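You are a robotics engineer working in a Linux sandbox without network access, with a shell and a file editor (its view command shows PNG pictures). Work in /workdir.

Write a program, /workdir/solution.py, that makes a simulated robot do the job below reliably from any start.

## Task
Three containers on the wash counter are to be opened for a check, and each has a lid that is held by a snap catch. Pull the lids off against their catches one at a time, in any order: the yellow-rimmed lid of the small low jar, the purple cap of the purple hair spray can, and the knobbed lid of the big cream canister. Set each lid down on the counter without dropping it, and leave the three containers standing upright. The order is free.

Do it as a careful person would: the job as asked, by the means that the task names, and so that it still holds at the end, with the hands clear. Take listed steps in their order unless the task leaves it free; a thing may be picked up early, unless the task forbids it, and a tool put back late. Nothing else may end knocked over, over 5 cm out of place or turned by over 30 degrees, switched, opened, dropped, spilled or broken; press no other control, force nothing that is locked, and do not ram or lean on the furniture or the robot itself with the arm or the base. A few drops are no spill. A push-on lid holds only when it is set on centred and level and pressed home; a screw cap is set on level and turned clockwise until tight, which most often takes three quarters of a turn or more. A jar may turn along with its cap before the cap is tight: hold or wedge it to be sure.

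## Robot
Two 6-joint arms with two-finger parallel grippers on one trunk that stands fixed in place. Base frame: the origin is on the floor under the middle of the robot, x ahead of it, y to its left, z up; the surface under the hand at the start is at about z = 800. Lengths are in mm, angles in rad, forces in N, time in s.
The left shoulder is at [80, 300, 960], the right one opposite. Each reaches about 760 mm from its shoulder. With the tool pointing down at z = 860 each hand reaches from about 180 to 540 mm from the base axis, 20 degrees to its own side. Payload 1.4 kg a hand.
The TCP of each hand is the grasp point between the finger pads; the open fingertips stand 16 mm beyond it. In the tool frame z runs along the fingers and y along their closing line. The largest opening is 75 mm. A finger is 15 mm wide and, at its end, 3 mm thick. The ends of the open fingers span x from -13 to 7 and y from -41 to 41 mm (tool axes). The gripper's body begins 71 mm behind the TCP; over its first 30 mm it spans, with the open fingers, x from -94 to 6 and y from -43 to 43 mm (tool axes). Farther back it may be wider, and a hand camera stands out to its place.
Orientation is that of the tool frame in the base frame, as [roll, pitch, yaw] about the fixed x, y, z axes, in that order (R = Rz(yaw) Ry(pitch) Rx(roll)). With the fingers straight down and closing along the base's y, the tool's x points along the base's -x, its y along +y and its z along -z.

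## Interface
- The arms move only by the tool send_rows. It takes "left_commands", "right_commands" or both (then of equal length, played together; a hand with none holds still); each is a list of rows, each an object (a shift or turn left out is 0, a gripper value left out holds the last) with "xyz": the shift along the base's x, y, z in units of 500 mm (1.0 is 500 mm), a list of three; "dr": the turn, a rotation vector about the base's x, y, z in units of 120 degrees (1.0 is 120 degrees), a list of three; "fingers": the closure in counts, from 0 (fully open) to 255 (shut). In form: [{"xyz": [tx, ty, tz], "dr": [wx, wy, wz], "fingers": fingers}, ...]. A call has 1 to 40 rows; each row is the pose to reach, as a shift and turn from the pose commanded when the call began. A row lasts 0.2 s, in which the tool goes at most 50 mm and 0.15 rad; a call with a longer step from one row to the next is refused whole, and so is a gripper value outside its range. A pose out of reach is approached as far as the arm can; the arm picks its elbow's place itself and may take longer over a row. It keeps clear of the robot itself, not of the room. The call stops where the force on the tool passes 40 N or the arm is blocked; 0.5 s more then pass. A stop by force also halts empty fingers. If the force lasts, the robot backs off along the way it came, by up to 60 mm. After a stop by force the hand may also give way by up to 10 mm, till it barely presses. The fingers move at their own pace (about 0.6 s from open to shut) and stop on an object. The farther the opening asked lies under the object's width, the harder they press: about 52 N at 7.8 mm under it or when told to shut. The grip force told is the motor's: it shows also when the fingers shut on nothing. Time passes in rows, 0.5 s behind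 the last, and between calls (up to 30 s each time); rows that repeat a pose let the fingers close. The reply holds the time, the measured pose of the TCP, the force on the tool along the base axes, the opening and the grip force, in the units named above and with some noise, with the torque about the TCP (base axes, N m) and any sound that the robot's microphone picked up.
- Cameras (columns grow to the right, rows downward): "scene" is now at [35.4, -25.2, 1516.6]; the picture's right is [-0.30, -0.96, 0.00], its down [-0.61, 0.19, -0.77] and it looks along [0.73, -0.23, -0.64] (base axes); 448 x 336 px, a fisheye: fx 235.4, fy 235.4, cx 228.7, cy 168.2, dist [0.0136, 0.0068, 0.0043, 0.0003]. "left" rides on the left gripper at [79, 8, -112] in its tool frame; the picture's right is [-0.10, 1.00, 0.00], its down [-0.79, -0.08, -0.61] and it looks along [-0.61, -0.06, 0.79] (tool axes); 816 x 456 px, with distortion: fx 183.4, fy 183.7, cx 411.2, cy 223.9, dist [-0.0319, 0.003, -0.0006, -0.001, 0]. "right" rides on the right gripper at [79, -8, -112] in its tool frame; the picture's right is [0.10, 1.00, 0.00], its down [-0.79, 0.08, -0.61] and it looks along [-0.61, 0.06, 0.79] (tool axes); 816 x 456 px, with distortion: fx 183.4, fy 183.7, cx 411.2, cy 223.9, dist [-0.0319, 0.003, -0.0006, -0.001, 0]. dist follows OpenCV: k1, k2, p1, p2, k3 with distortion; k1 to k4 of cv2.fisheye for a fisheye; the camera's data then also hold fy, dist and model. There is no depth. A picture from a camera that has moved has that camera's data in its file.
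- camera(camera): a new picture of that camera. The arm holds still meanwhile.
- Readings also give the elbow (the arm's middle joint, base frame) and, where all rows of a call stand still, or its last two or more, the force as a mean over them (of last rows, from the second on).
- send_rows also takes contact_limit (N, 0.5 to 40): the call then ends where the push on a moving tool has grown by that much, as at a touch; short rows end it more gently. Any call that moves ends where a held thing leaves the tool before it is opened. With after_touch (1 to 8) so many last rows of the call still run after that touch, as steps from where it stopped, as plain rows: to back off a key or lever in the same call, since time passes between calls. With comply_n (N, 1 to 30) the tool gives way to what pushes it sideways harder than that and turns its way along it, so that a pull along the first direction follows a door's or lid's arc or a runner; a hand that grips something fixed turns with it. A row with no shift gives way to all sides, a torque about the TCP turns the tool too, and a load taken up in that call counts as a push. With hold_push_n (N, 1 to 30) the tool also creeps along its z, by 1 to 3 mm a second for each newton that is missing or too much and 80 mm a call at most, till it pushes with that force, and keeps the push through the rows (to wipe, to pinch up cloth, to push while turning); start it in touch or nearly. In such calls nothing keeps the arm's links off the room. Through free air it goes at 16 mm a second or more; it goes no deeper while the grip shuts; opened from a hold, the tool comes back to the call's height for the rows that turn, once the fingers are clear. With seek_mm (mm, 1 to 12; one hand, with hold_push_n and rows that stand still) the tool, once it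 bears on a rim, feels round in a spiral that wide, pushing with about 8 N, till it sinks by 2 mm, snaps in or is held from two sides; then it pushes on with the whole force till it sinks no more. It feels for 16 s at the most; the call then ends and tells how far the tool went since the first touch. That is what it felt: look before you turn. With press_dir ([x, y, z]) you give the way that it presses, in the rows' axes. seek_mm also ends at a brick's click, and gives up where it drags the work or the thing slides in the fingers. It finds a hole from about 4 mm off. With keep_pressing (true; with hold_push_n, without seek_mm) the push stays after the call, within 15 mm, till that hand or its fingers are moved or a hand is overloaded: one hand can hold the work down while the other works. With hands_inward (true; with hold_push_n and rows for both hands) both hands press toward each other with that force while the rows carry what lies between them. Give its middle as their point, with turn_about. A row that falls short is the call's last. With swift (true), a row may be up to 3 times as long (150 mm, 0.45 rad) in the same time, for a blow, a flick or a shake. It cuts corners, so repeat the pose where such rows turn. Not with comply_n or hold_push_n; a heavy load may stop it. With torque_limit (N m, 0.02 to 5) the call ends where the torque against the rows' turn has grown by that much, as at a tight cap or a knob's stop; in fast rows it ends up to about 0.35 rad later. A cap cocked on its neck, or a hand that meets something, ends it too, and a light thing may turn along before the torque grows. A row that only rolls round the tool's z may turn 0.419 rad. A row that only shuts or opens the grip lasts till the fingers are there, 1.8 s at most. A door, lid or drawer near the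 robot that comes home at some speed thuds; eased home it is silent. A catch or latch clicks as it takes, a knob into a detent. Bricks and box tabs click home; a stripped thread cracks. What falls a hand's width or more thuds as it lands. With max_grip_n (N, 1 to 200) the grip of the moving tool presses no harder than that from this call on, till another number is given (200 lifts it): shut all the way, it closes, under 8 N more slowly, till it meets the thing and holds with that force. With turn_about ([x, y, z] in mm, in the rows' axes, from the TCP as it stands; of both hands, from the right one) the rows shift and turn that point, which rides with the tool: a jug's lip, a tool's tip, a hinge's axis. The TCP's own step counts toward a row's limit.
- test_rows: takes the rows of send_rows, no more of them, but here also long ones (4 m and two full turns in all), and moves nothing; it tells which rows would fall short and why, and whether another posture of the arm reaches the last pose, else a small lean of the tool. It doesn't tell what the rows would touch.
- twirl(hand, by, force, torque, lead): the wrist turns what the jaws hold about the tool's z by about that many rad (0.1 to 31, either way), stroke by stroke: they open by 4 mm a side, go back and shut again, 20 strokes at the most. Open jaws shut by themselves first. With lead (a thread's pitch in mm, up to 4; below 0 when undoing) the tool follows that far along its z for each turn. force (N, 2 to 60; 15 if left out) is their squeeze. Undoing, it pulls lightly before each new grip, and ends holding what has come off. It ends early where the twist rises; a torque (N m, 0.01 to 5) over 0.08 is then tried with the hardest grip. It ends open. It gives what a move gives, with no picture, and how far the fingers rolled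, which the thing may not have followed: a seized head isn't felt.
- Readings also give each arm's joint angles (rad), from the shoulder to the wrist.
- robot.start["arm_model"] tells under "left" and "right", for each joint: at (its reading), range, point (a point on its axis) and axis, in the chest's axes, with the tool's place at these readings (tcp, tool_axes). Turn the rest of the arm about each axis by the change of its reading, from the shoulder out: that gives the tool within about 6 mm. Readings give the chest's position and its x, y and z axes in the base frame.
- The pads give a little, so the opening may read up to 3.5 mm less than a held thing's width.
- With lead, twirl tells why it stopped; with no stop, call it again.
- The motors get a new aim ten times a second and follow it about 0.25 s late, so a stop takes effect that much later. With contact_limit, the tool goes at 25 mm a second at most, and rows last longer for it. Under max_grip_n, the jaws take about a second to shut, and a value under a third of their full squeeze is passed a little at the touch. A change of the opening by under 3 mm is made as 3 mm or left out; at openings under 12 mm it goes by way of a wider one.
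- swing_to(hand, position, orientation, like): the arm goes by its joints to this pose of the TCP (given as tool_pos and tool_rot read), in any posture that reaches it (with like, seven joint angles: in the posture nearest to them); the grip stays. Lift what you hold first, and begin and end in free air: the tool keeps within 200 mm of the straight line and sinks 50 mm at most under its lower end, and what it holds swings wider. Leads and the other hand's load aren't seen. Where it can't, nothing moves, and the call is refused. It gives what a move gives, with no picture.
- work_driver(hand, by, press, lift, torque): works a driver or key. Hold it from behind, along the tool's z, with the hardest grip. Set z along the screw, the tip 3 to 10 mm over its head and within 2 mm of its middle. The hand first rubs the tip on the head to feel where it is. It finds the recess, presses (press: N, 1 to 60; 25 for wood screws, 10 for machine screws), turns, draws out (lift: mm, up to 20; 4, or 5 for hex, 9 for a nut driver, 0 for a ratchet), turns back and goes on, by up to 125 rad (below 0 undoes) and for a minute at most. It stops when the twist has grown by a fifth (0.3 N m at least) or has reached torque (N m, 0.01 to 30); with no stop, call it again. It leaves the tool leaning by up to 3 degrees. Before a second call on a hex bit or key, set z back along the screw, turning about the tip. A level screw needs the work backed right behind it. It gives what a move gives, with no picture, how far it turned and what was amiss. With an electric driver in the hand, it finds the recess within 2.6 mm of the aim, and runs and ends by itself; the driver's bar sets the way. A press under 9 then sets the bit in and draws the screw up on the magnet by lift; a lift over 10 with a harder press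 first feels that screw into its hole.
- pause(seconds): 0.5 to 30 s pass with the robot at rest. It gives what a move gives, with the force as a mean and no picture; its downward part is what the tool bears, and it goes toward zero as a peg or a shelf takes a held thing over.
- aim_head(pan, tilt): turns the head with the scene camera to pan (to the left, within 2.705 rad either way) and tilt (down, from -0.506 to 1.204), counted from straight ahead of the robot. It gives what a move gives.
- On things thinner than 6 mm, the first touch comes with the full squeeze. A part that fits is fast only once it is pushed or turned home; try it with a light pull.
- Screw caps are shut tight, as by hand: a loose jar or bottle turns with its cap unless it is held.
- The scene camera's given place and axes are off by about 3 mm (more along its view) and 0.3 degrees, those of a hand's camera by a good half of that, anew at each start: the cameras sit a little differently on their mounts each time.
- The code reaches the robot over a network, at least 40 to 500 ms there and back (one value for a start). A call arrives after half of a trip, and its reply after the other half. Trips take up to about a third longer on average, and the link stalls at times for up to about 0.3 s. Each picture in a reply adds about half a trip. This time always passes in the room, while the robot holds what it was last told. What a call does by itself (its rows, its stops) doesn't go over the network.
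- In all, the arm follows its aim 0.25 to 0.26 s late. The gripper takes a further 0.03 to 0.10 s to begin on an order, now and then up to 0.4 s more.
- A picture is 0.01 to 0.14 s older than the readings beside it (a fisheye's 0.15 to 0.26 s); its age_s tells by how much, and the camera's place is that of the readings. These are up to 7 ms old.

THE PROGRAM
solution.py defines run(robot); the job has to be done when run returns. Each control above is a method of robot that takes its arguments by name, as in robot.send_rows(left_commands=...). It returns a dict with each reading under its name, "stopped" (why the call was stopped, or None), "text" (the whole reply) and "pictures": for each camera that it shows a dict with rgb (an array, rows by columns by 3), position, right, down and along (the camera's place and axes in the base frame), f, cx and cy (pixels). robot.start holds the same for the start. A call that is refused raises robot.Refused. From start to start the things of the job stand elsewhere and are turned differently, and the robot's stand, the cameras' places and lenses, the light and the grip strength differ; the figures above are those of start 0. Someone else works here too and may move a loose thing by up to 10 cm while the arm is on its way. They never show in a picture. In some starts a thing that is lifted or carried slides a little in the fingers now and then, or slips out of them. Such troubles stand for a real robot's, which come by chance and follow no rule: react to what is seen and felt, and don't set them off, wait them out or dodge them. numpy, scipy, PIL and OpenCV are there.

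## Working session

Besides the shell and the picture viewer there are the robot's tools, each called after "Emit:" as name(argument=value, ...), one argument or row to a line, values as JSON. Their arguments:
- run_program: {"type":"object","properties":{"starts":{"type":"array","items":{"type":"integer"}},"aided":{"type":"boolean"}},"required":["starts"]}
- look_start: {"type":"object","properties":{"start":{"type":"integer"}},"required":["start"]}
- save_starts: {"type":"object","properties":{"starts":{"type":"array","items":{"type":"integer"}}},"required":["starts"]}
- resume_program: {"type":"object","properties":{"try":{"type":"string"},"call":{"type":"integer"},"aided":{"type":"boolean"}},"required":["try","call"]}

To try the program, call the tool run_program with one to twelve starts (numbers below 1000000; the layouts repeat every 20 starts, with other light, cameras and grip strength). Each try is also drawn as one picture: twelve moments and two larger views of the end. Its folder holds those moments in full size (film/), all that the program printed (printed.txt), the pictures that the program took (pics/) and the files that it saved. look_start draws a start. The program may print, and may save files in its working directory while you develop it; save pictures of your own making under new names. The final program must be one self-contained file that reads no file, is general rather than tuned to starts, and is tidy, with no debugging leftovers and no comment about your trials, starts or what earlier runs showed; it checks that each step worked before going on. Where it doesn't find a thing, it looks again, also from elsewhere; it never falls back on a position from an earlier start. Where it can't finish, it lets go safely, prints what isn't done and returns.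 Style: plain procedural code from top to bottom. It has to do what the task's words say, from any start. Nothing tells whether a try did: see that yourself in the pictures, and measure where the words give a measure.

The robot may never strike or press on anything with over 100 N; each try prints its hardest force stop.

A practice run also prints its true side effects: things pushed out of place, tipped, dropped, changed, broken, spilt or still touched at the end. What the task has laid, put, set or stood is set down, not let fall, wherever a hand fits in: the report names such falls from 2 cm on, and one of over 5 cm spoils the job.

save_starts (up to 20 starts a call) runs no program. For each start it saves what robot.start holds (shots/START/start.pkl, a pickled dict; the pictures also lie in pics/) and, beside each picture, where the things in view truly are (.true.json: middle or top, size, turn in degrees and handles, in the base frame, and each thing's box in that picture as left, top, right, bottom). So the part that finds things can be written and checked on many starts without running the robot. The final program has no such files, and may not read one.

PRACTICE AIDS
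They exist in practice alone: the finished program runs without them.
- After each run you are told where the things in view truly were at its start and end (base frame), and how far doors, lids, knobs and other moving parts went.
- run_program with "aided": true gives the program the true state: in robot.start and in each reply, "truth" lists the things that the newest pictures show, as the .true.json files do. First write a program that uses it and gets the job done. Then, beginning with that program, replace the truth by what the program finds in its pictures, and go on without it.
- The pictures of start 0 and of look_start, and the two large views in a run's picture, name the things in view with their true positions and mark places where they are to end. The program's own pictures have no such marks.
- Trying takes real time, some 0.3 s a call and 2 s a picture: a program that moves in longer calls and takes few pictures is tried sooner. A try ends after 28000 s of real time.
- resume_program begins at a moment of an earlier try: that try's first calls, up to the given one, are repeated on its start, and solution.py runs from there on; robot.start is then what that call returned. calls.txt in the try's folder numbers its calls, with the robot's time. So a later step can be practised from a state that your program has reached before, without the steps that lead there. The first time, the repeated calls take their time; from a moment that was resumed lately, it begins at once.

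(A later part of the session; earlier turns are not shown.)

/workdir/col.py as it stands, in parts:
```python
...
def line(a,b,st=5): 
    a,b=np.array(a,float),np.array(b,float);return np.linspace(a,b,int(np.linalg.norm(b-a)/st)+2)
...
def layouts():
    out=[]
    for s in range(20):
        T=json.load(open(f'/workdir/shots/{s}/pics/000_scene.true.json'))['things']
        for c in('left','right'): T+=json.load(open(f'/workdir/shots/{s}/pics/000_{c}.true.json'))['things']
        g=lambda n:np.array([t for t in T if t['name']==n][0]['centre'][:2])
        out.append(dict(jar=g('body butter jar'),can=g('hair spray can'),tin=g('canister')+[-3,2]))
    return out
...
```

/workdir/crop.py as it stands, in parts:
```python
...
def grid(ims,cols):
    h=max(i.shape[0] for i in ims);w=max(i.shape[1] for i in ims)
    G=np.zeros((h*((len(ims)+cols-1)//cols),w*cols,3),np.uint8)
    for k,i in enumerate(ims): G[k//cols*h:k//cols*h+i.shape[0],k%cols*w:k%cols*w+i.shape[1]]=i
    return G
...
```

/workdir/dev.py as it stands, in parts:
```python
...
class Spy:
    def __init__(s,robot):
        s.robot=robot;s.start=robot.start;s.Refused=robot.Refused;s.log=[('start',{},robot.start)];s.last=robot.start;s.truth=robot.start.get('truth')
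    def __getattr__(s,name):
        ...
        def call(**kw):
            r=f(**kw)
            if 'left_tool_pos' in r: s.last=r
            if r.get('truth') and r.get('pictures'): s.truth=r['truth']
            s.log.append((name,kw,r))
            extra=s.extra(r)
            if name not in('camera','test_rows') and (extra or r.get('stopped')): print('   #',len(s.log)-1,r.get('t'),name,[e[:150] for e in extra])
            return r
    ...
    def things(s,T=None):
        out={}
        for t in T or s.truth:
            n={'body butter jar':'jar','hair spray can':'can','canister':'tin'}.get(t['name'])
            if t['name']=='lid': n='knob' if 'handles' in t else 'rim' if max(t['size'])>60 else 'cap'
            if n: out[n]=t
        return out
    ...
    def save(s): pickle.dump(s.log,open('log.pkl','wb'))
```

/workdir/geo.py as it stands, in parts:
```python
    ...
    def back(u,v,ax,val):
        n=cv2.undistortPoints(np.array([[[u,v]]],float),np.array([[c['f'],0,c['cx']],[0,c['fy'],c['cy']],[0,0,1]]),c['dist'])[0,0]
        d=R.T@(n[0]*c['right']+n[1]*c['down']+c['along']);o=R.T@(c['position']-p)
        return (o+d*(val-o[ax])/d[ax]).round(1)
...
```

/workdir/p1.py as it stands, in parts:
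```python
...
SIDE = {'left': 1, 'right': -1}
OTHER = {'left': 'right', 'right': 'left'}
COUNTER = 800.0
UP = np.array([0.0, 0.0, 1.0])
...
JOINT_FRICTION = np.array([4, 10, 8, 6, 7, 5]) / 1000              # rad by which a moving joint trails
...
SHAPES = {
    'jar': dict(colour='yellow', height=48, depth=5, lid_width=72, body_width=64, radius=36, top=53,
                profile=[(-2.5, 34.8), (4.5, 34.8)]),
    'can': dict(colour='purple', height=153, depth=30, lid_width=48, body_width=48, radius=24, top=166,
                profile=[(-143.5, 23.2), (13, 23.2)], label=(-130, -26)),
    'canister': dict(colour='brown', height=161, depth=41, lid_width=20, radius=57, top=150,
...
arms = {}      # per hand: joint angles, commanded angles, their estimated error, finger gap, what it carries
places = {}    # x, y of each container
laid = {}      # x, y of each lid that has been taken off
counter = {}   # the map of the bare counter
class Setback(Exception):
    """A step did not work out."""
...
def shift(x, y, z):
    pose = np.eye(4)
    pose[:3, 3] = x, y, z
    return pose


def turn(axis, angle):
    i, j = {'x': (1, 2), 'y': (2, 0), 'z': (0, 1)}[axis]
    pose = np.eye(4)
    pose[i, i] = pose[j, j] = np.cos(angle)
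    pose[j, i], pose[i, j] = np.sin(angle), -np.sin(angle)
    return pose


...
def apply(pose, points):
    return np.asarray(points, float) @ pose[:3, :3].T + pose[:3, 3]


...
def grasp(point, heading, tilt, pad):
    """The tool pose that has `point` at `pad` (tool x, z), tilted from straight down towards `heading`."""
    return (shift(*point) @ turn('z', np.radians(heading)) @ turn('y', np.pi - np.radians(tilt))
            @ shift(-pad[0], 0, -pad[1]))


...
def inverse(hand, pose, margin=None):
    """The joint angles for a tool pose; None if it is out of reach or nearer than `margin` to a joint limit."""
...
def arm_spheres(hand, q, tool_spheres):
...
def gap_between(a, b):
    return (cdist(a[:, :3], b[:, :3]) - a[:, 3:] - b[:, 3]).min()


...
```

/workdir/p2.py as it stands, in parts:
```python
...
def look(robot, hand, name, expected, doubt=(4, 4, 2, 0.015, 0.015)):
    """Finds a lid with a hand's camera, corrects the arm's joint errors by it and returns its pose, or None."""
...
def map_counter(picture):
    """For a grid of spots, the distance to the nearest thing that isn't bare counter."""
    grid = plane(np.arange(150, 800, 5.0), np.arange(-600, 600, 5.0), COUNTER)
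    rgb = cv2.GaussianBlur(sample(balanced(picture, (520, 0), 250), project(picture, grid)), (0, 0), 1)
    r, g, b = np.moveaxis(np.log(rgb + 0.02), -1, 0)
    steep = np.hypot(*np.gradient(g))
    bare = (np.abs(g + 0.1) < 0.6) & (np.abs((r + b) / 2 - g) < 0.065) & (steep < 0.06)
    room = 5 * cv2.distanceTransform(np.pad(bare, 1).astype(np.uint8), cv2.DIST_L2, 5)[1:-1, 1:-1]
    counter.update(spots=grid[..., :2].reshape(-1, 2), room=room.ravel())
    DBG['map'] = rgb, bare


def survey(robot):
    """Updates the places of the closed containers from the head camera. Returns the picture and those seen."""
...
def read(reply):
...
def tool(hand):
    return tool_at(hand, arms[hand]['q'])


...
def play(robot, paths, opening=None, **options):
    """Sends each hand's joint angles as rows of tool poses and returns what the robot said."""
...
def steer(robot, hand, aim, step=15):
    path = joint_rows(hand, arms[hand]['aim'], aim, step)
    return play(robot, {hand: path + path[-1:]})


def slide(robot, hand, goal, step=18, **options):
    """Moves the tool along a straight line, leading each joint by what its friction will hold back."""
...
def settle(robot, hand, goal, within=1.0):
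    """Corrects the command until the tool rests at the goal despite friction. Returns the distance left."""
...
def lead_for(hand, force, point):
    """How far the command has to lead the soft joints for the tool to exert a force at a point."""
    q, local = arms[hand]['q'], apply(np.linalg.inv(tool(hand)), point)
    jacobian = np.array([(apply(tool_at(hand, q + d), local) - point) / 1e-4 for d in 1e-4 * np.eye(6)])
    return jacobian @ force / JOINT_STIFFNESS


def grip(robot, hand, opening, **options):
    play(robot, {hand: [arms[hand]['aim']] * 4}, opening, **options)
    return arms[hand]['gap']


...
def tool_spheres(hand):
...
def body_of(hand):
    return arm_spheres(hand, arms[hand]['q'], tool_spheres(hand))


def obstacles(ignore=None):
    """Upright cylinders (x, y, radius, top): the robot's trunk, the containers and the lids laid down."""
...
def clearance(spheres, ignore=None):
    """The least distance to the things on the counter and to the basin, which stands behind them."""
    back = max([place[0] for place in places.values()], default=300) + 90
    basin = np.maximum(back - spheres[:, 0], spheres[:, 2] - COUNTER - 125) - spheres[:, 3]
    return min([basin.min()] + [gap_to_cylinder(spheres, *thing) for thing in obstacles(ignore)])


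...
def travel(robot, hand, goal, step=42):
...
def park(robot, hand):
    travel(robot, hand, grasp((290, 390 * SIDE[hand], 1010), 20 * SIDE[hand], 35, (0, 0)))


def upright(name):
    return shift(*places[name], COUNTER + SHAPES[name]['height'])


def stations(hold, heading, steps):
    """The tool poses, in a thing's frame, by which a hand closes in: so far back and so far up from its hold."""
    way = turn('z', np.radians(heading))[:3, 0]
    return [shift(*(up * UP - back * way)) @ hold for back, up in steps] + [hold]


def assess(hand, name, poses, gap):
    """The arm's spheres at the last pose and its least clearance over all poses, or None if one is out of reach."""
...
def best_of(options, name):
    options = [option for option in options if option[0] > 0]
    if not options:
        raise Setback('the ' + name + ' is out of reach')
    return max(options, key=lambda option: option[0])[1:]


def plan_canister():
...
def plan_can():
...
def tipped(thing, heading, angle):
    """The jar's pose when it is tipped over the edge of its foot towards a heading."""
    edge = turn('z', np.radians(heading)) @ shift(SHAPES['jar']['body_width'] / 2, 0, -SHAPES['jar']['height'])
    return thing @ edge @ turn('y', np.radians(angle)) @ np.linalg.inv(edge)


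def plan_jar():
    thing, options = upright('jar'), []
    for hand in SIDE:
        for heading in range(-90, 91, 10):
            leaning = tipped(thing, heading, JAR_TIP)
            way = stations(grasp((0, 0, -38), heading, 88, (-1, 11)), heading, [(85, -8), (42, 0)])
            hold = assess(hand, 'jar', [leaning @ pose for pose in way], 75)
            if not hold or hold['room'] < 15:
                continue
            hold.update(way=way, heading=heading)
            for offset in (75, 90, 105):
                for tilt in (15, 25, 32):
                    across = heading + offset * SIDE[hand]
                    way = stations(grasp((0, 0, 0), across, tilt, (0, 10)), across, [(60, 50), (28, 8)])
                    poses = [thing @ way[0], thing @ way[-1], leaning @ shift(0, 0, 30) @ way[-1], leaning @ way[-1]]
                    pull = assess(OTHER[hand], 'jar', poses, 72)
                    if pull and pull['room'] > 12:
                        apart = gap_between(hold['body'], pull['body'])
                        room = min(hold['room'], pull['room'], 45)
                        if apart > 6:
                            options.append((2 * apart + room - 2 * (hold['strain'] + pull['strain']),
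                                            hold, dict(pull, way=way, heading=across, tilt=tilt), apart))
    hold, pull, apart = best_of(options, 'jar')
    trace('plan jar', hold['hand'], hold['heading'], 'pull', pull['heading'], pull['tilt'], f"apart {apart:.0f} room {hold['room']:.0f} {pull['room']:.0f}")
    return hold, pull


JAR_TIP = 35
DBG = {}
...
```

View /workdir/a.png

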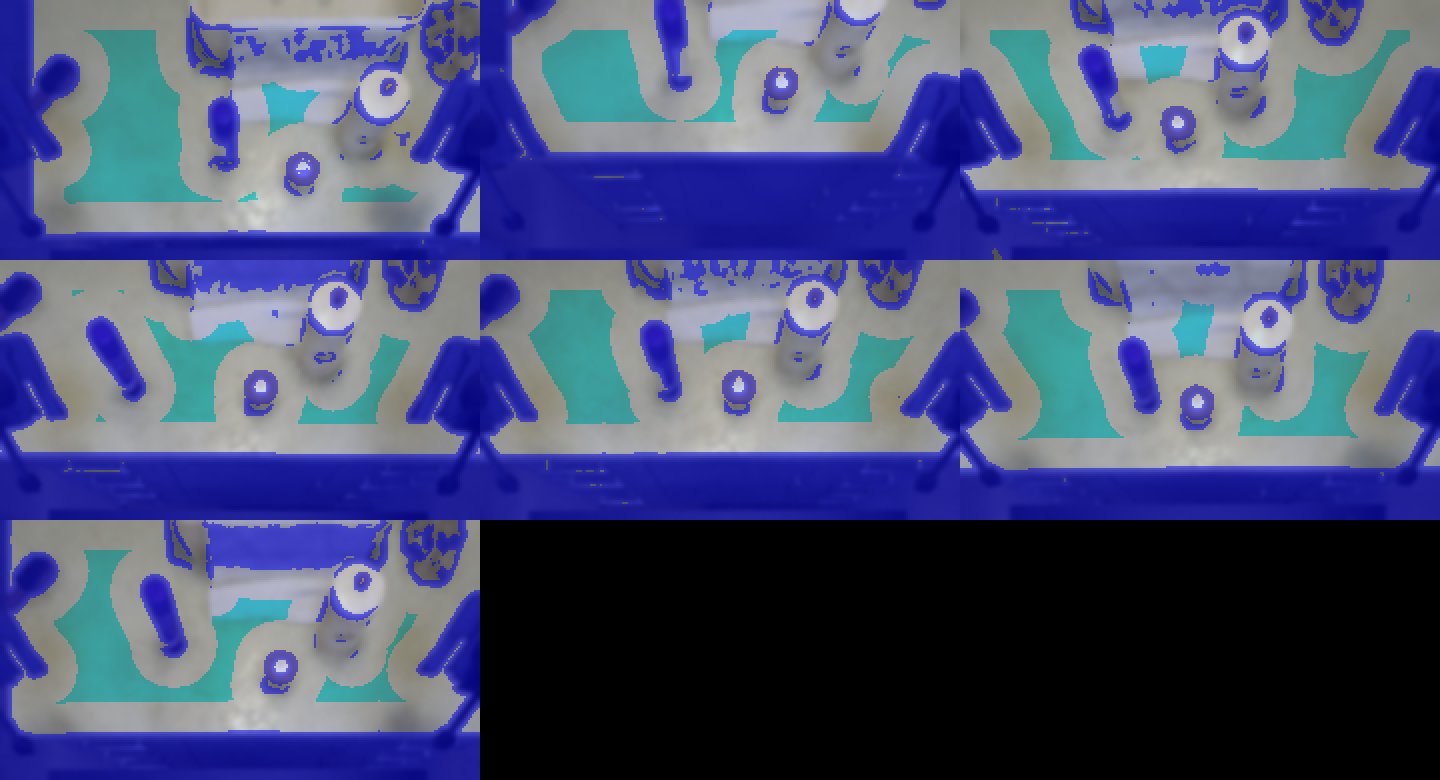

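```bash
cd /workdir && python3 - <<'E'
s=open('p2.py').read()
a=s.index("def plan_jar");b=s.index("JAR_TIP = 35")
s=s[:a]+'''def room_at_spot(spot):
    return counter['room'][np.argmin(np.linalg.norm(counter['spots'] - spot, axis=1))]


def plan_jar():
    thing, options = upright('jar'), []
    for aside in ((0, 0), (-30, 0), (-60, 0), (-60, 40), (-60, -40), (-100, 0), (-100, 60), (-100, -60)):
        if places['jar'][0] + aside[0] < counter['edge'] + 65:
            continue
        for hand in SIDE:
            for heading in range(-90, 91, 10):
                leaning = tipped(shift(*aside, 3) @ thing, heading, JAR_TIP)
                way = stations(grasp((0, 0, -38), heading, 88, (-1, 11)), heading, [(85, -8), (42, 0)])
                back_home = shift(-aside[0], -aside[1], 0) @ leaning
                poses = [back_home @ way[0], back_home @ way[-1], leaning @ way[0], leaning @ way[-1]]
                hold = assess(hand, 'jar', poses, 75)
                if not hold or hold['room'] < 15:
                    continue
                hold.update(way=way, heading=heading, aside=aside)
                for offset in (75, 90, 105):
                    for tilt in (18, 25, 32):
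                        across = heading + offset * SIDE[hand]
                        way = stations(grasp((0, 0, 0), across, tilt, (0, 10)), across, [(60, 50), (28, 8)])
                        poses = [thing @ way[0], thing @ way[-1], leaning @ shift(0, 0, 50) @ way[-1], leaning @ way[-1]]
                        pull = assess(OTHER[hand], 'jar', poses, 72)
                        if pull and pull['room'] > 12:
                            apart = gap_between(hold['body'], pull['body'])
                            room = min(hold['room'], pull['room'], 45)
                            if apart > 6:
                                score = 20 + 2 * apart + room - 2 * (hold['strain'] + pull['strain']) - np.hypot(*aside) / 6
                                options.append((score, hold, dict(pull, way=way, heading=across, tilt=tilt), apart))
    hold, pull, apart = best_of(options, 'jar')
    trace('plan jar', hold['hand'], hold['heading'], hold['aside'], 'pull', pull['heading'], pull['tilt'], f"apart {apart:.0f} room {hold['room']:.0f} {pull['room']:.0f}")
    return hold, pull


'''+s[b:]
s=s.replace("(np.abs((r + b) / 2 - g) < 0.065) & (steep < 0.06)","(np.abs((r + b) / 2 - g) < 0.065) & (b - r < 0.16) & (steep < 0.06)")
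s=s.replace("""    counter.update(spots=grid[..., :2].reshape(-1, 2), room=room.ravel())""","""    edge = grid[np.argmax(bare[:, 70:170].mean(1) > 0.5), 0, 0]
    counter.update(spots=grid[..., :2].reshape(-1, 2), room=room.ravel(), edge=edge)""")
open('p2.py','w').write(s)
E
cat > p3.py <<'E'


# --------------------------------------------------------------- the steps

def close_in(robot, hand, name, thing, way, within=1.5, **doubt):
    """Brings an open hand to its hold on a thing, looking at each station. Returns the thing's pose."""
    travel(robot, hand, thing @ way[0])
    for station in way[1:]:
        thing = look(robot, hand, name, thing, **doubt)
        if thing is None:
            raise Setback('the ' + hand + ' camera does not find the lid of the ' + name)
        slide(robot, hand, thing @ station)
        left = settle(robot, hand, thing @ station, within)
        trace('settled', hand, round(left, 1))
    return thing


def take(robot, hand, width, **options):
    gap = grip(robot, hand, 0, **options)
    trace('take', hand, gap, picture='take')
    if not width - 4.5 < gap < width + 2:
        raise Setback(f'the {hand} fingers closed to {gap:.0f} mm instead of {width} mm')


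def pull_off(robot, name, lid, puller, holder=None):
    """Pulls at a lid harder and harder until its catch lets go, while the other hand pulls the container back."""
    centre, axis = lid[:3, 3], lid[:3, 2]
    held = np.linalg.inv(tool(puller)) @ lid
    rest = {hand: arms[hand]['aim'] for hand in (puller, holder) if hand}
    lead = {hand: lead_for(hand, axis if hand == puller else -axis, centre) for hand in rest}
    for force in np.arange(2, 27, 2):
        said = play(robot, {hand: [rest[hand] + (force - less) * lead[hand] for less in (1.3, 0.7, 0, 0)] for hand in rest})
        rise = ((tool(puller) @ held)[:3, 3] - centre) @ axis
        trace('pull', force, 'rise', round(rise, 1), picture='pull')
        if 'pop' in said or rise > 25:
            break
    arms[puller]['load'] = name, held
    if holder:
        steer(robot, holder, rest[holder])
    laid[name] = None


def let_go(robot, hand, back, up, opening=75):
    """Eases off, opens the fingers and draws the hand away along its heading."""
    arm = arms[hand]
    steer(robot, hand, arm['q'] + np.clip(arm['aim'] - arm['q'], -JOINT_FRICTION, JOINT_FRICTION))
    grip(robot, hand, opening, max_grip_n=200)
    arm['load'] = None
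    pose = tool(hand)
    heading = np.cross(pose[:3, 1], UP)
    slide(robot, hand, shift(*(up * UP - back * heading / np.linalg.norm(heading))) @ pose)
    grip(robot, hand, 75)


def plan_spot(hand):
    """The tool pose that lays the carried lid on a bare spot, well away from the closed containers."""
    name, held = arms[hand]['load']
    shape, spots = SHAPES[name], counter['spots']
    free = (counter['room'] > shape['radius'] + 18) & (spots[:, 0] < counter['edge'] + 235 - shape['radius'])
    for x, y, radius, _ in obstacles():
        free &= np.hypot(spots[:, 0] - x, spots[:, 1] - y) > radius + shape['radius'] + 30
    cost = np.linalg.norm(spots - places[name], axis=1) / 2 - 3 * np.minimum(counter['room'] - shape['radius'], 45)
    for other in set(places) - set(laid):
        cost -= np.minimum(np.linalg.norm(spots - places[other], axis=1), 240) * (other != 'canister')
    spheres, beside = tool_spheres(hand), body_of(OTHER[hand])
    pointing = np.arctan2(*np.cross(np.linalg.inv(held)[:3, 1], UP)[1::-1])
    for spot in spots[free][np.argsort(cost[free])][::3]:
        azimuth = np.arctan2(spot[1] - 300 * SIDE[hand], spot[0] - 60)
        for swing in (0, 0.5, -0.5):
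            lid = shift(*spot, COUNTER + shape['depth']) @ turn('z', azimuth + swing - pointing)
            pose = lid @ np.linalg.inv(held)
            postures = [inverse(hand, shift(0, 0, up) @ pose, 0.12) for up in (0, 50)]
            if all(q is not None for q in postures):
                body = arm_spheres(hand, postures[0], spheres)
                if min(clearance(body), gap_between(body, beside)) > 28:
                    return spot, pose
    raise Setback('no free spot for the lid of the ' + name)


def touch_down(robot, hand, pose):
    """Lowers what the hand holds until the counter stops it; `pose` is where that is expected."""
    slide(robot, hand, shift(0, 0, 12) @ pose, step=14)
    for down in range(-4, 36, 4):
        before = tool(hand)[2, 3]
        steer(robot, hand, inverse(hand, shift(0, 0, -down) @ pose) + (arms[hand]['aim'] - arms[hand]['q'] if down == -4 else 0) * 0, step=6)
        held_back = tool(hand)[2, 3] - (pose[2, 3] - down)
        trace('down', down, 'sank', round(before - tool(hand)[2, 3], 1), 'held back', round(held_back, 1), picture='down')
        if held_back > 12:
            return
    raise Setback('no counter under the ' + hand + ' hand')


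def lay_down(robot, hand):
    name = arms[hand]['load'][0]
    spot, pose = plan_spot(hand)
    trace('spot', spot)
    travel(robot, hand, shift(0, 0, 45) @ pose, step=30)
    touch_down(robot, hand, pose)
    laid[name] = spot
    let_go(robot, hand, 25, 60)
    park(robot, hand)


def open_canister(robot):
    hand, way = plan_canister()
    lid = close_in(robot, hand, 'canister', upright('canister'), way)
    take(robot, hand, SHAPES['canister']['lid_width'])
    pull_off(robot, 'canister', lid, hand)
    slide(robot, hand, shift(0, 0, 55) @ lid @ way[-1])
    lay_down(robot, hand)


def open_can(robot):
    hold, pull = plan_can()
    holder, puller = hold['hand'], pull['hand']
    can = close_in(robot, holder, 'can', upright('can'), hold['way'])
    take(robot, holder, SHAPES['can']['body_width'])
    steer(robot, holder, arms[holder]['aim'] + lead_for(holder, -4 * UP, can[:3, 3]))
    grip(robot, puller, 66)
    cap = close_in(robot, puller, 'can', can, pull['way'])
    take(robot, puller, SHAPES['can']['lid_width'])
    pull_off(robot, 'can', cap, puller, holder)
    let_go(robot, holder, 70, 20)
    park(robot, holder)
    lay_down(robot, puller)


def open_jar(robot):
    hold, pull = plan_jar()
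    holder, puller, heading = hold['hand'], pull['hand'], hold['heading']
    home = close_in(robot, puller, 'jar', upright('jar'), pull['way'], within=1)
    take(robot, puller, SHAPES['jar']['lid_width'])
    held = np.linalg.inv(tool(puller)) @ home
    slide(robot, puller, shift(0, 0, 10) @ home @ np.linalg.inv(held))
    slide(robot, puller, shift(*hold['aside'], 10) @ home @ np.linalg.inv(held))
    leaning = tipped(shift(*hold['aside'], 3) @ upright('jar'), heading, JAR_TIP)
    slide(robot, puller, shift(0, 0, 8) @ leaning @ np.linalg.inv(held))
    settle(robot, puller, leaning @ np.linalg.inv(held), 2)
    trace('tipped', leaning[:3, 3], picture='tipped')
    jar = close_in(robot, holder, 'jar', tool(puller) @ held, hold['way'], doubt=(4, 4, 4, 0.03, 0.03))
    take(robot, holder, SHAPES['jar']['body_width'])
    in_holder = np.linalg.inv(tool(holder)) @ jar
    steer(robot, holder, arms[holder]['aim'] + lead_for(holder, -3 * UP, jar[:3, 3]))
    pull_off(robot, 'jar', tool(puller) @ held, puller, holder)
    trace('popped', picture='popped')
    lay_down(robot, puller)
    slide(robot, holder, shift(0, 0, 12) @ tool(holder))
    leaning = tipped(upright('jar'), heading, JAR_TIP)
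    slide(robot, holder, shift(0, 0, 12) @ leaning @ np.linalg.inv(in_holder))
    slide(robot, holder, leaning @ np.linalg.inv(in_holder))
    trace('home', picture='home')
    grip(robot, holder, 0, max_grip_n=4)
    trace('loose', picture='loose')
    start = tool(holder)
    pinch = (0, 0, -38)
    for angle in (25, 15, 5, 0):
        slide(robot, holder, shift(*(apply(tipped(upright('jar'), heading, angle), pinch) - apply(leaning, pinch))) @ start)
        trace('right', angle, picture='right')
    let_go(robot, holder, 55, 45)
    park(robot, holder)


def run(robot):
    read(robot.start)
    robot.aim_head(pan=0, tilt=0.85)
    survey(robot)
    for hand in SIDE:
        slide(robot, hand, shift(-20, 0, 100) @ tool(hand), step=40)
        park(robot, hand)
    picture, seen = survey(robot)
    map_counter(picture)
    for step in ORDER:
        step(robot)


ORDER = [open_jar, open_can, open_canister]
E
cat p1.py p2.py p3.py > prog.py
cat > pt.py <<'E'
import prog,dev,time,sys,pickle,glob
from prog import *
from col import layouts
prog.trace=lambda *a,**k: print(*a,end=' | ')
for s,L in enumerate(layouts()):
    places.update(jar=L['jar'],can=L['can'],canister=L['tin']);counter['edge']=L['jar'][0]-138;print(s,end=' ')
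    t=time.time()
    try: r=getattr(prog,sys.argv[1])()
    except Setback as e: print('FAIL',e,end=' ')
    print(round(time.time()-t,1))
E
python3 pt.py plan_jar
cat > solution.py <<'E'
import sys,traceback
sys.path.insert(0,'/workdir')
import importlib,prog,dev
def run(robot):
    importlib.reload(prog);dev.harness(robot,prog)
E
cat >> dev.py <<'E'
def harness(robot,prog,order=None):
    import traceback,cv2,vt_draw
    spy=Spy(robot);lines=open('trace.txt','w');aided=bool(robot.start.get('truth'))
    def trace(*w,picture=None):
        extra=''
        if isinstance(picture,str):
            if aided:
                spy.camera(camera='scene');T=spy.things()
                extra=' ~ '+' '.join(f"{n} {np.array(T[n]['centre']).astype(int).tolist()} {T[n]['tilt']}°" for n in T if n in spy.focus)
        elif picture is not None:
            cv2.imwrite(f'fit_{len(spy.log)-1:03d}.png',vt_draw.draw(picture,prog.DBG['fit'])[...,::-1])
        if w[0]=='plan jar': spy.focus=('jar','rim')
        if w[0]=='plan can': spy.focus=('can','cap')
        if w[0]=='look' and w[2]=='canister': spy.focus=('tin','knob')
        print(f'[{len(spy.log)-1}]',*w,extra,file=lines,flush=True)
    spy.focus=();spy.out=lines;prog.trace=trace
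    if order: prog.ORDER=[getattr(prog,'open_'+n) for n in order]
    try: prog.run(spy)
    except Exception: print(traceback.format_exc()[-500:]);print(traceback.format_exc(),file=lines)
    finally: spy.save();lines.close()
E
sed -i "s/\[e\[:150\] for e in extra\])/[e[:150] for e in extra],file=getattr(s,'out',None))/; s/s.robot=robot;s.start/s.out=None;s.robot=robot;s.start/" dev.py
cat > vt_draw.py <<'E'
import numpy as np,cv2
def draw(pic,dbg):
    px,found,valid,n=dbg
    c=(px.max(0)+px.min(0))/2;h=max((px.max(0)-px.min(0)).max()/2+25,60);z=300/(2*h)
    M=np.array([[-z,0,150+z*c[0]],[0,-z,150+z*c[1]]])
    im=np.clip(cv2.warpAffine(pic['rgb'],M,(300,300),flags=cv2.INTER_CUBIC)*1.4,0,255).astype(np.uint8)
    for p,f,v in zip(px,found,valid):
        cv2.circle(im,tuple(np.int32((M@[*p,1])*16)),12,(0,255,0) if v else (0,120,255),-1,cv2.LINE_AA,4)
        if v: cv2.line(im,tuple(np.int32((M@[*p,1])*16)),tuple(np.int32((M@[*(p+3*(f-p)),1])*16)),(255,0,0),1,cv2.LINE_AA,4)
    return im
E
```

```text
0 plan jar right 40 (-60, -40) pull -50 25 apart 13 room 71 42 | 1.0
1 plan jar left -70 (-60, 40) pull 35 18 apart 12 room 80 34 | 0.4
2 plan jar right 50 (0, 0) pull -40 25 apart 13 room 67 51 | 1.2
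3 plan jar right 50 (0, 0) pull -40 25 apart 13 room 67 51 | 1.1
4 plan jar left -40 (-60, 40) pull 50 25 apart 13 room 38 31 | 0.8
5 plan jar right 30 (-60, -40) pull -45 25 apart 11 room 70 49 | 1.0
6 plan jar right 60 (0, 0) pull -15 32 apart 11 room 56 59 | 0.8
7 plan jar left -70 (-60, 40) pull 35 18 apart 12 room 43 34 | 0.5
8 plan jar left -30 (-60, 40) pull 45 25 apart 11 room 66 41 | 1.1
9 plan jar right 50 (0, 0) pull -40 25 apart 13 room 67 51 | 1.2
10 plan jar right 40 (-60, -40) pull -35 32 apart 11 room 71 43 | 1.1
11 plan jar right 40 (-60, -40) pull -35 32 apart 11 room 71 56 | 0.8
12 plan jar right 40 (0, 0) pull -35 25 apart 11 room 71 29 | 0.6
13 plan jar right 60 (0, 0) pull -30 25 apart 13 room 57 52 | 0.8
14 plan jar left -60 (-60, 40) pull 45 18 apart 12 room 51 35 | 0.9
15 plan jar left -30 (-60, 40) pull 45 32 apart 11 room 74 39 | 0.8
16 plan jar right 50 (0, 0) pull -40 25 apart 13 room 67 51 | 1.1
17 plan jar right 50 (0, 0) pull -25 32 apart 11 room 67 46 | 0.9
18 plan jar left -50 (-60, 40) pull 40 25 apart 13 room 43 30 | 0.7
19 plan jar left -40 (-60, 40) pull 50 25 apart 13 room 45 35 | 1.0
```

```bash
cd /workdir; ls; wc -l p1.py p2.py p3.py dev.py; cat p1.py; cat solution.py; cat dev.py
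```

```text
__pycache__
a.png
b.png
cal.py
cal2.py
cal3.py
col.py
cols.py
core.py
crop.py
dev.py
feat.py
fr.py
geo.py
last.sh
lib.py
mont.py
motion.py
obs.pkl
p1.py
p2.py
p3.py
pics
prog.py
pt.py
rect.py
rel.py
rel2.py
rig2.py
runs
s2.py
search.py
shots
shp.py
solution.py
st.py
start0
tab.py
tile0.png
tile1.png
vision.py
vt.py
vt_draw.py
  223 p1.py
  449 p2.py
  176 p3.py
   51 dev.py
  899 total
import numpy as np
import cv2
from scipy.ndimage import map_coordinates
from scipy.optimize import least_squares
from scipy.spatial.distance import cdist
from scipy.spatial.transform import Rotation

# Lengths are in mm. A pose is a 4 x 4 matrix in the base frame.
SIDE = {'left': 1, 'right': -1}
OTHER = {'left': 'right', 'right': 'left'}
COUNTER = 800.0
UP = np.array([0.0, 0.0, 1.0])

UPPER_ARM, FOREARM, WRIST_LINK, ELBOW_BEND = 264.0, 252.3, 74.0, 0.2403
WRIST_TO_TCP = np.array([44.3, 0.0, 166.4])
JOINT_MIN = np.array([-2.5, -1.53, 0.45, -1.535, -1.53, -2.059])
JOINT_MAX = np.array([2.5, 2.05, 3.05, 1.535, 1.53, 2.059])
JOINT_STIFFNESS = np.array([80e3, 80e3, 80e3, 10e3, 10e3, 10e3])  # N mm / rad
JOINT_FRICTION = np.array([4, 10, 8, 6, 7, 5]) / 1000              # rad by which a moving joint trails
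JOINT_DOUBT = np.radians([1.2, 1.5, 1.2, 2.0, 2.0, 2.8])           # how far a joint's reading may be off

# Per container: the colour of its lid's grasp part, the height of the grasp point over the counter and over
# the lid's lower edge, the widths that the fingers meet, and the coloured part's profile as (height from
# the grasp point, radius). The can's label isn't purple all round, so that stretch is left out.
SHAPES = {
    'jar': dict(colour='yellow', height=48, depth=5, lid_width=72, body_width=64, radius=36, top=53,
                profile=[(-2.5, 34.8), (4.5, 34.8)]),
    'can': dict(colour='purple', height=153, depth=30, lid_width=48, body_width=48, radius=24, top=166,
                profile=[(-143.5, 23.2), (13, 23.2)], label=(-130, -26)),
    'canister': dict(colour='brown', height=161, depth=41, lid_width=20, radius=57, top=150,
                     profile=[(-6.4, 5.8), (-3.4, 10.5), (0.5, 11), (3.4, 9.6), (5.5, 5.8)]),
}
CONTRAST = {'yellow': 0.8, 'purple': 0.3, 'brown': 0.2}

arms = {}      # per hand: joint angles, commanded angles, their estimated error, finger gap, what it carries
places = {}    # x, y of each container
laid = {}      # x, y of each lid that has been taken off
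counter = {}   # the map of the bare counter


class Setback(Exception):
    """A step did not work out."""


# ---------------------------------------------------------------- geometry

def shift(x, y, z):
    pose = np.eye(4)
    pose[:3, 3] = x, y, z
    return pose


def turn(axis, angle):
    i, j = {'x': (1, 2), 'y': (2, 0), 'z': (0, 1)}[axis]
    pose = np.eye(4)
    pose[i, i] = pose[j, j] = np.cos(angle)
    pose[j, i], pose[i, j] = np.sin(angle), -np.sin(angle)
    return pose


def spin(vector):
    pose = np.eye(4)
    pose[:3, :3] = cv2.Rodrigues(np.asarray(vector, float))[0]
    return pose


def apply(pose, points):
    return np.asarray(points, float) @ pose[:3, :3].T + pose[:3, 3]


def difference(start, end):
    """The shift and the rotation vector that lead from one pose to another."""
    return end[:3, 3] - start[:3, 3], Rotation.from_matrix(end[:3, :3] @ start[:3, :3].T).as_rotvec()


def grasp(point, heading, tilt, pad):
    """The tool pose that has `point` at `pad` (tool x, z), tilted from straight down towards `heading`."""
    return (shift(*point) @ turn('z', np.radians(heading)) @ turn('y', np.pi - np.radians(tilt))
            @ shift(-pad[0], 0, -pad[1]))


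def forward(hand, q):
    """The frames of shoulder, elbow, wrist pitch, wrist swing and tool."""
    shoulder = shift(60, 300 * SIDE[hand], 960) @ turn('z', q[0]) @ shift(20, 0, 0) @ turn('y', q[1])
    elbow = shoulder @ shift(0, 0, UPPER_ARM) @ turn('y', q[2] - ELBOW_BEND)
    pitch = elbow @ shift(0, 0, FOREARM) @ turn('y', q[3] + ELBOW_BEND)
    swing = pitch @ shift(0, 0, WRIST_LINK) @ turn('x', -q[4])
    return shoulder, elbow, pitch, swing, swing @ turn('z', q[5]) @ shift(*WRIST_TO_TCP)


def inverse(hand, pose, margin=None):
    """The joint angles for a tool pose; None if it is out of reach or nearer than `margin` to a joint limit."""
    wrist = apply(pose, -WRIST_TO_TCP) - [60, 300 * SIDE[hand], 960]
    azimuth = np.arctan2(wrist[1], wrist[0])
    local = turn('z', -azimuth) @ pose
    swing = np.arcsin(np.clip(local[1, 2], -1, 1))
    pitch = np.arctan2(local[0, 2], local[2, 2]) % (2 * np.pi)
    roll = turn('x', swing) @ turn('y', -pitch) @ local
    out = np.hypot(wrist[0], wrist[1]) - 20 - WRIST_LINK * np.sin(pitch)
    rise = wrist[2] - WRIST_LINK * np.cos(pitch)
    cosine = (out ** 2 + rise ** 2 - UPPER_ARM ** 2 - FOREARM ** 2) / (2 * UPPER_ARM * FOREARM)
    bend = np.arccos(np.clip(cosine, -1, 1))
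    shoulder = np.arctan2(out, rise) - np.arctan2(FOREARM * np.sin(bend), UPPER_ARM + FOREARM * np.cos(bend))
    elbow = bend + ELBOW_BEND
    q = np.array([azimuth, shoulder, elbow, pitch - shoulder - elbow, swing, np.arctan2(roll[1, 0], roll[0, 0])])
    if margin is not None and min((q - JOINT_MIN).min(), (JOINT_MAX - q).min()) < margin:
        return None
    return q


def hand_spheres(hand, gap):
    """The gripper and its camera as spheres (x, y, z, radius) in the tool frame; the first rows are the fingers."""
    fingers = []
    for z in (14.5, 8, 1, -7, -16, -26, -37, -49, -61):
        radius = np.interp(-z, [-16, 60], [1.5, 11])
        edge = np.interp(-z, [-16, 35, 49, 55], [-8, -48, -70, -94])
        for x in np.linspace(edge + radius, 7 - radius, 5):
            fingers += [(x, side * (min(gap / 2 + radius, 46 - radius)), z, radius) for side in (1, -1)]
    rail = [(x, y, -77, 6) for x in np.linspace(-89, 1, 8) for y in np.linspace(-39, 39, 7)]
    motor = [(-44, 0, z, 36) for z in (-110, -135, -160)]
    stalk = [(x, 4 * SIDE[hand], -121, 8) for x in np.linspace(0, 70, 6)]
    return np.array(fingers + rail + motor + stalk + [(85, 8 * SIDE[hand], -120, 16)])


def arm_spheres(hand, q, tool_spheres):
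    shoulder, elbow, pitch, swing, tool = forward(hand, q)
    links = [(apply(shoulder, np.outer(np.linspace(0, UPPER_ARM, 6), UP)), 48),
             (apply(elbow, np.outer(np.linspace(0, FOREARM, 7), UP)), 44),
             (apply(pitch, [(-45, 0, 30), (-45, 0, WRIST_LINK), (-85, 0, WRIST_LINK), (0, 0, WRIST_LINK)]), 40)]
    return np.vstack([np.c_[apply(tool, tool_spheres[:, :3]), tool_spheres[:, 3]]]
                     + [np.c_[centres, np.full(len(centres), radius)] for centres, radius in links])


def gap_between(a, b):
    return (cdist(a[:, :3], b[:, :3]) - a[:, 3:] - b[:, 3]).min()


def gap_to_cylinder(spheres, x, y, radius, top):
    across = np.hypot(spheres[:, 0] - x, spheres[:, 1] - y) - radius
    above = spheres[:, 2] - top
    outside = np.hypot(np.maximum(across, 0), np.maximum(above, 0))
    return (outside + np.minimum(np.maximum(across, above), 0) - spheres[:, 3]).min()


# ------------------------------------------------------------------ vision

def project(picture, points):
    axes = np.array([picture['right'], picture['down'], picture['along']])
    x, y, z = np.moveaxis((points - picture['position']) @ axes.T, -1, 0)
    k = picture['dist']
    if picture['model'] == 'fisheye':
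        off_axis = np.hypot(x, y) + 1e-9
        angle = np.arctan2(off_axis, z)
        scale = angle * np.polyval([k[3], k[2], k[1], k[0], 1], angle ** 2) / off_axis
        u, v = x * scale, y * scale
    else:
        x, y = np.clip([x, y] / np.maximum(z, 1), -3, 3)
        r2 = x * x + y * y
        scale = np.polyval([k[4], k[1], k[0], 1], r2)
        u = x * scale + 2 * k[2] * x * y + k[3] * (r2 + 2 * x * x)
        v = y * scale + 2 * k[3] * x * y + k[2] * (r2 + 2 * y * y)
    return np.stack([picture['f'] * u + picture['cx'], picture['fy'] * v + picture['cy']], -1)


def sample(image, pixels):
    if image.ndim == 3:
        return np.stack([sample(image[..., i], pixels) for i in range(3)], -1)
    return map_coordinates(image, [pixels[..., 1], pixels[..., 0]], order=1)


def plane(xs, ys, z):
    return np.stack(np.broadcast_arrays(xs[:, None], ys[None, :], z), -1)


def balanced(picture, around, reach):
    """The picture's colours as shares of the counter's colour near a place."""
    rgb = cv2.GaussianBlur(picture['rgb'].astype(np.float32), (0, 0), 0.6)
    span = np.linspace(-reach, reach, 40)
    colours = sample(rgb, project(picture, plane(around[0] + span, around[1] + span, COUNTER))).reshape(-1, 3)
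    colours = colours[colours.sum(1) > 0]
    lit = colours[colours.sum(1) >= np.median(colours.sum(1))]
    return rgb / np.median(lit, 0)


def tint(rgb, colour):
    """How strongly each pixel has a lid's colour: about 1 on the lid and 0 elsewhere."""
    r, g, b = np.moveaxis(np.log(rgb + 0.12), -1, 0)
    strength = {'yellow': (r + g) / 2 - b, 'purple': np.minimum(r - g, b - g), 'brown': np.minimum(r - g, g - b)}
    return np.clip(strength[colour] / CONTRAST[colour], 0, 1.3)


def outline(picture, shape, pose):
    """Points of a round thing, in its own frame, that lie on its outline, and the outline's normals."""
    angles = np.linspace(0, 2 * np.pi, 72, endpoint=False)
    points = np.array([(r * np.cos(a), r * np.sin(a), z) for z, r in shape['profile'] for a in angles])
    pixels = project(picture, apply(pose, points))
    hull = cv2.convexHull(pixels.astype(np.float32), returnPoints=False)[:, 0]
    hull = np.r_[hull, hull[0]]
    length = np.r_[0, np.cumsum(np.linalg.norm(np.diff(pixels[hull], axis=0), axis=1))]
    stations = np.linspace(0, length[-1], 140, endpoint=False)
    points = np.stack([np.interp(stations, length, points[hull, i]) for i in range(3)], -1)
    pixels = project(picture, apply(pose, points))
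    tangents = np.roll(pixels, -1, 0) - np.roll(pixels, 1, 0)
    normals = tangents[:, ::-1] * [1, -1] / (np.linalg.norm(tangents, axis=1, keepdims=True) + 1e-9)
    low, high = shape.get('label', (0, 0))
    coloured = (points[:, 2] <= low) | (points[:, 2] >= high)
    return points[coloured], normals[coloured]


def edges(rgb, colour, pixels, normals, reach):
    """Where the coloured area ends along each normal, and whether there is such an edge at all."""
    offsets = np.arange(-reach, reach + 0.1, 0.5)
    along = pixels[:, None] + offsets[:, None] * normals[:, None]
    drop = sample(colour, along - 2 * normals[:, None]) - sample(colour, along + 2 * normals[:, None])
    best = np.argmax(drop - 0.02 * np.abs(offsets), axis=1)
    found = along[np.arange(len(pixels)), best]
    ramp = sample(rgb, found[:, None] + np.linspace(-2.5, 2.5, 11)[:, None] * normals[:, None])
    step = ramp[:, :1] - ramp[:, -1:]
    inside = np.clip(((ramp - ramp[:, -1:]) * step).sum(2) / ((step ** 2).sum(2) + 1e-6), 0, 1)
    in_view = np.all((found > 4) & (found < np.array(colour.shape[::-1]) - 5), axis=1)
    return found + (0.5 * inside.sum(1) - 2.75)[:, None] * normals, (drop.max(1) > 0.4) & in_view


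import sys,traceback
sys.path.insert(0,'/workdir')
import importlib,prog,dev
def run(robot):
    importlib.reload(prog);dev.harness(robot,prog)
import pickle,numpy as np
np.set_printoptions(precision=1,suppress=True,linewidth=170)
class Spy:
    def __init__(s,robot):
        s.out=None;s.robot=robot;s.start=robot.start;s.Refused=robot.Refused;s.log=[('start',{},robot.start)];s.last=robot.start;s.truth=robot.start.get('truth')
    def __getattr__(s,name):
        f=getattr(s.robot,name)
        def call(**kw):
            r=f(**kw)
            if 'left_tool_pos' in r: s.last=r
            if r.get('truth') and r.get('pictures'): s.truth=r['truth']
            s.log.append((name,kw,r))
            extra=s.extra(r)
            if name not in('camera','test_rows') and (extra or r.get('stopped')): print('   #',len(s.log)-1,r.get('t'),name,[e[:150] for e in extra],file=getattr(s,'out',None))
            return r
        return call
    def extra(s,r):
        return [l for l in r['text'].split('\n') if l.strip() and not l.startswith(('t:','left_','right_','chest','head pan','left joints','right joints'))]
    def show(s,h,tag=''):
        r=s.last
        print(f'[{len(s.log)-1}]',tag,h,np.array(r[h+'_tool_pos']),np.degrees(r[h+'_tool_rot']),'F',np.array(r[h+'_force']),'gap',r[h+'_finger_gap'],r[h+'_grip_force'])
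    def things(s,T=None):
        out={}
        for t in T or s.truth:
            n={'body butter jar':'jar','hair spray can':'can','canister':'tin'}.get(t['name'])
            if t['name']=='lid': n='knob' if 'handles' in t else 'rim' if max(t['size'])>60 else 'cap'
            if n: out[n]=t
        return out
    def tr(s,*names):
        T=s.things();print('      truth',*[f"{n} {np.array(T[n]['centre'])} {T[n]['tilt']}°" for n in names if n in T])
    def save(s): pickle.dump(s.log,open('log.pkl','wb'))
def harness(robot,prog,order=None):
    import traceback,cv2,vt_draw
    spy=Spy(robot);lines=open('trace.txt','w');aided=bool(robot.start.get('truth'))
    def trace(*w,picture=None):
        extra=''
        if isinstance(picture,str):
            if aided:
                spy.camera(camera='scene');T=spy.things()
                extra=' ~ '+' '.join(f"{n} {np.array(T[n]['centre']).astype(int).tolist()} {T[n]['tilt']}°" for n in T if n in spy.focus)
        elif picture is not None:
            cv2.imwrite(f'fit_{len(spy.log)-1:03d}.png',vt_draw.draw(picture,prog.DBG['fit'])[...,::-1])
        if w[0]=='plan jar': spy.focus=('jar','rim')
        if w[0]=='plan can': spy.focus=('can','cap')
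        if w[0]=='look' and w[2]=='canister': spy.focus=('tin','knob')
        print(f'[{len(spy.log)-1}]',*w,extra,file=lines,flush=True)
    spy.focus=();spy.out=lines;prog.trace=trace
    if order: prog.ORDER=[getattr(prog,'open_'+n) for n in order]
    try: prog.run(spy)
    except Exception: print(traceback.format_exc()[-500:]);print(traceback.format_exc(),file=lines)
    finally: spy.save();lines.close()
```

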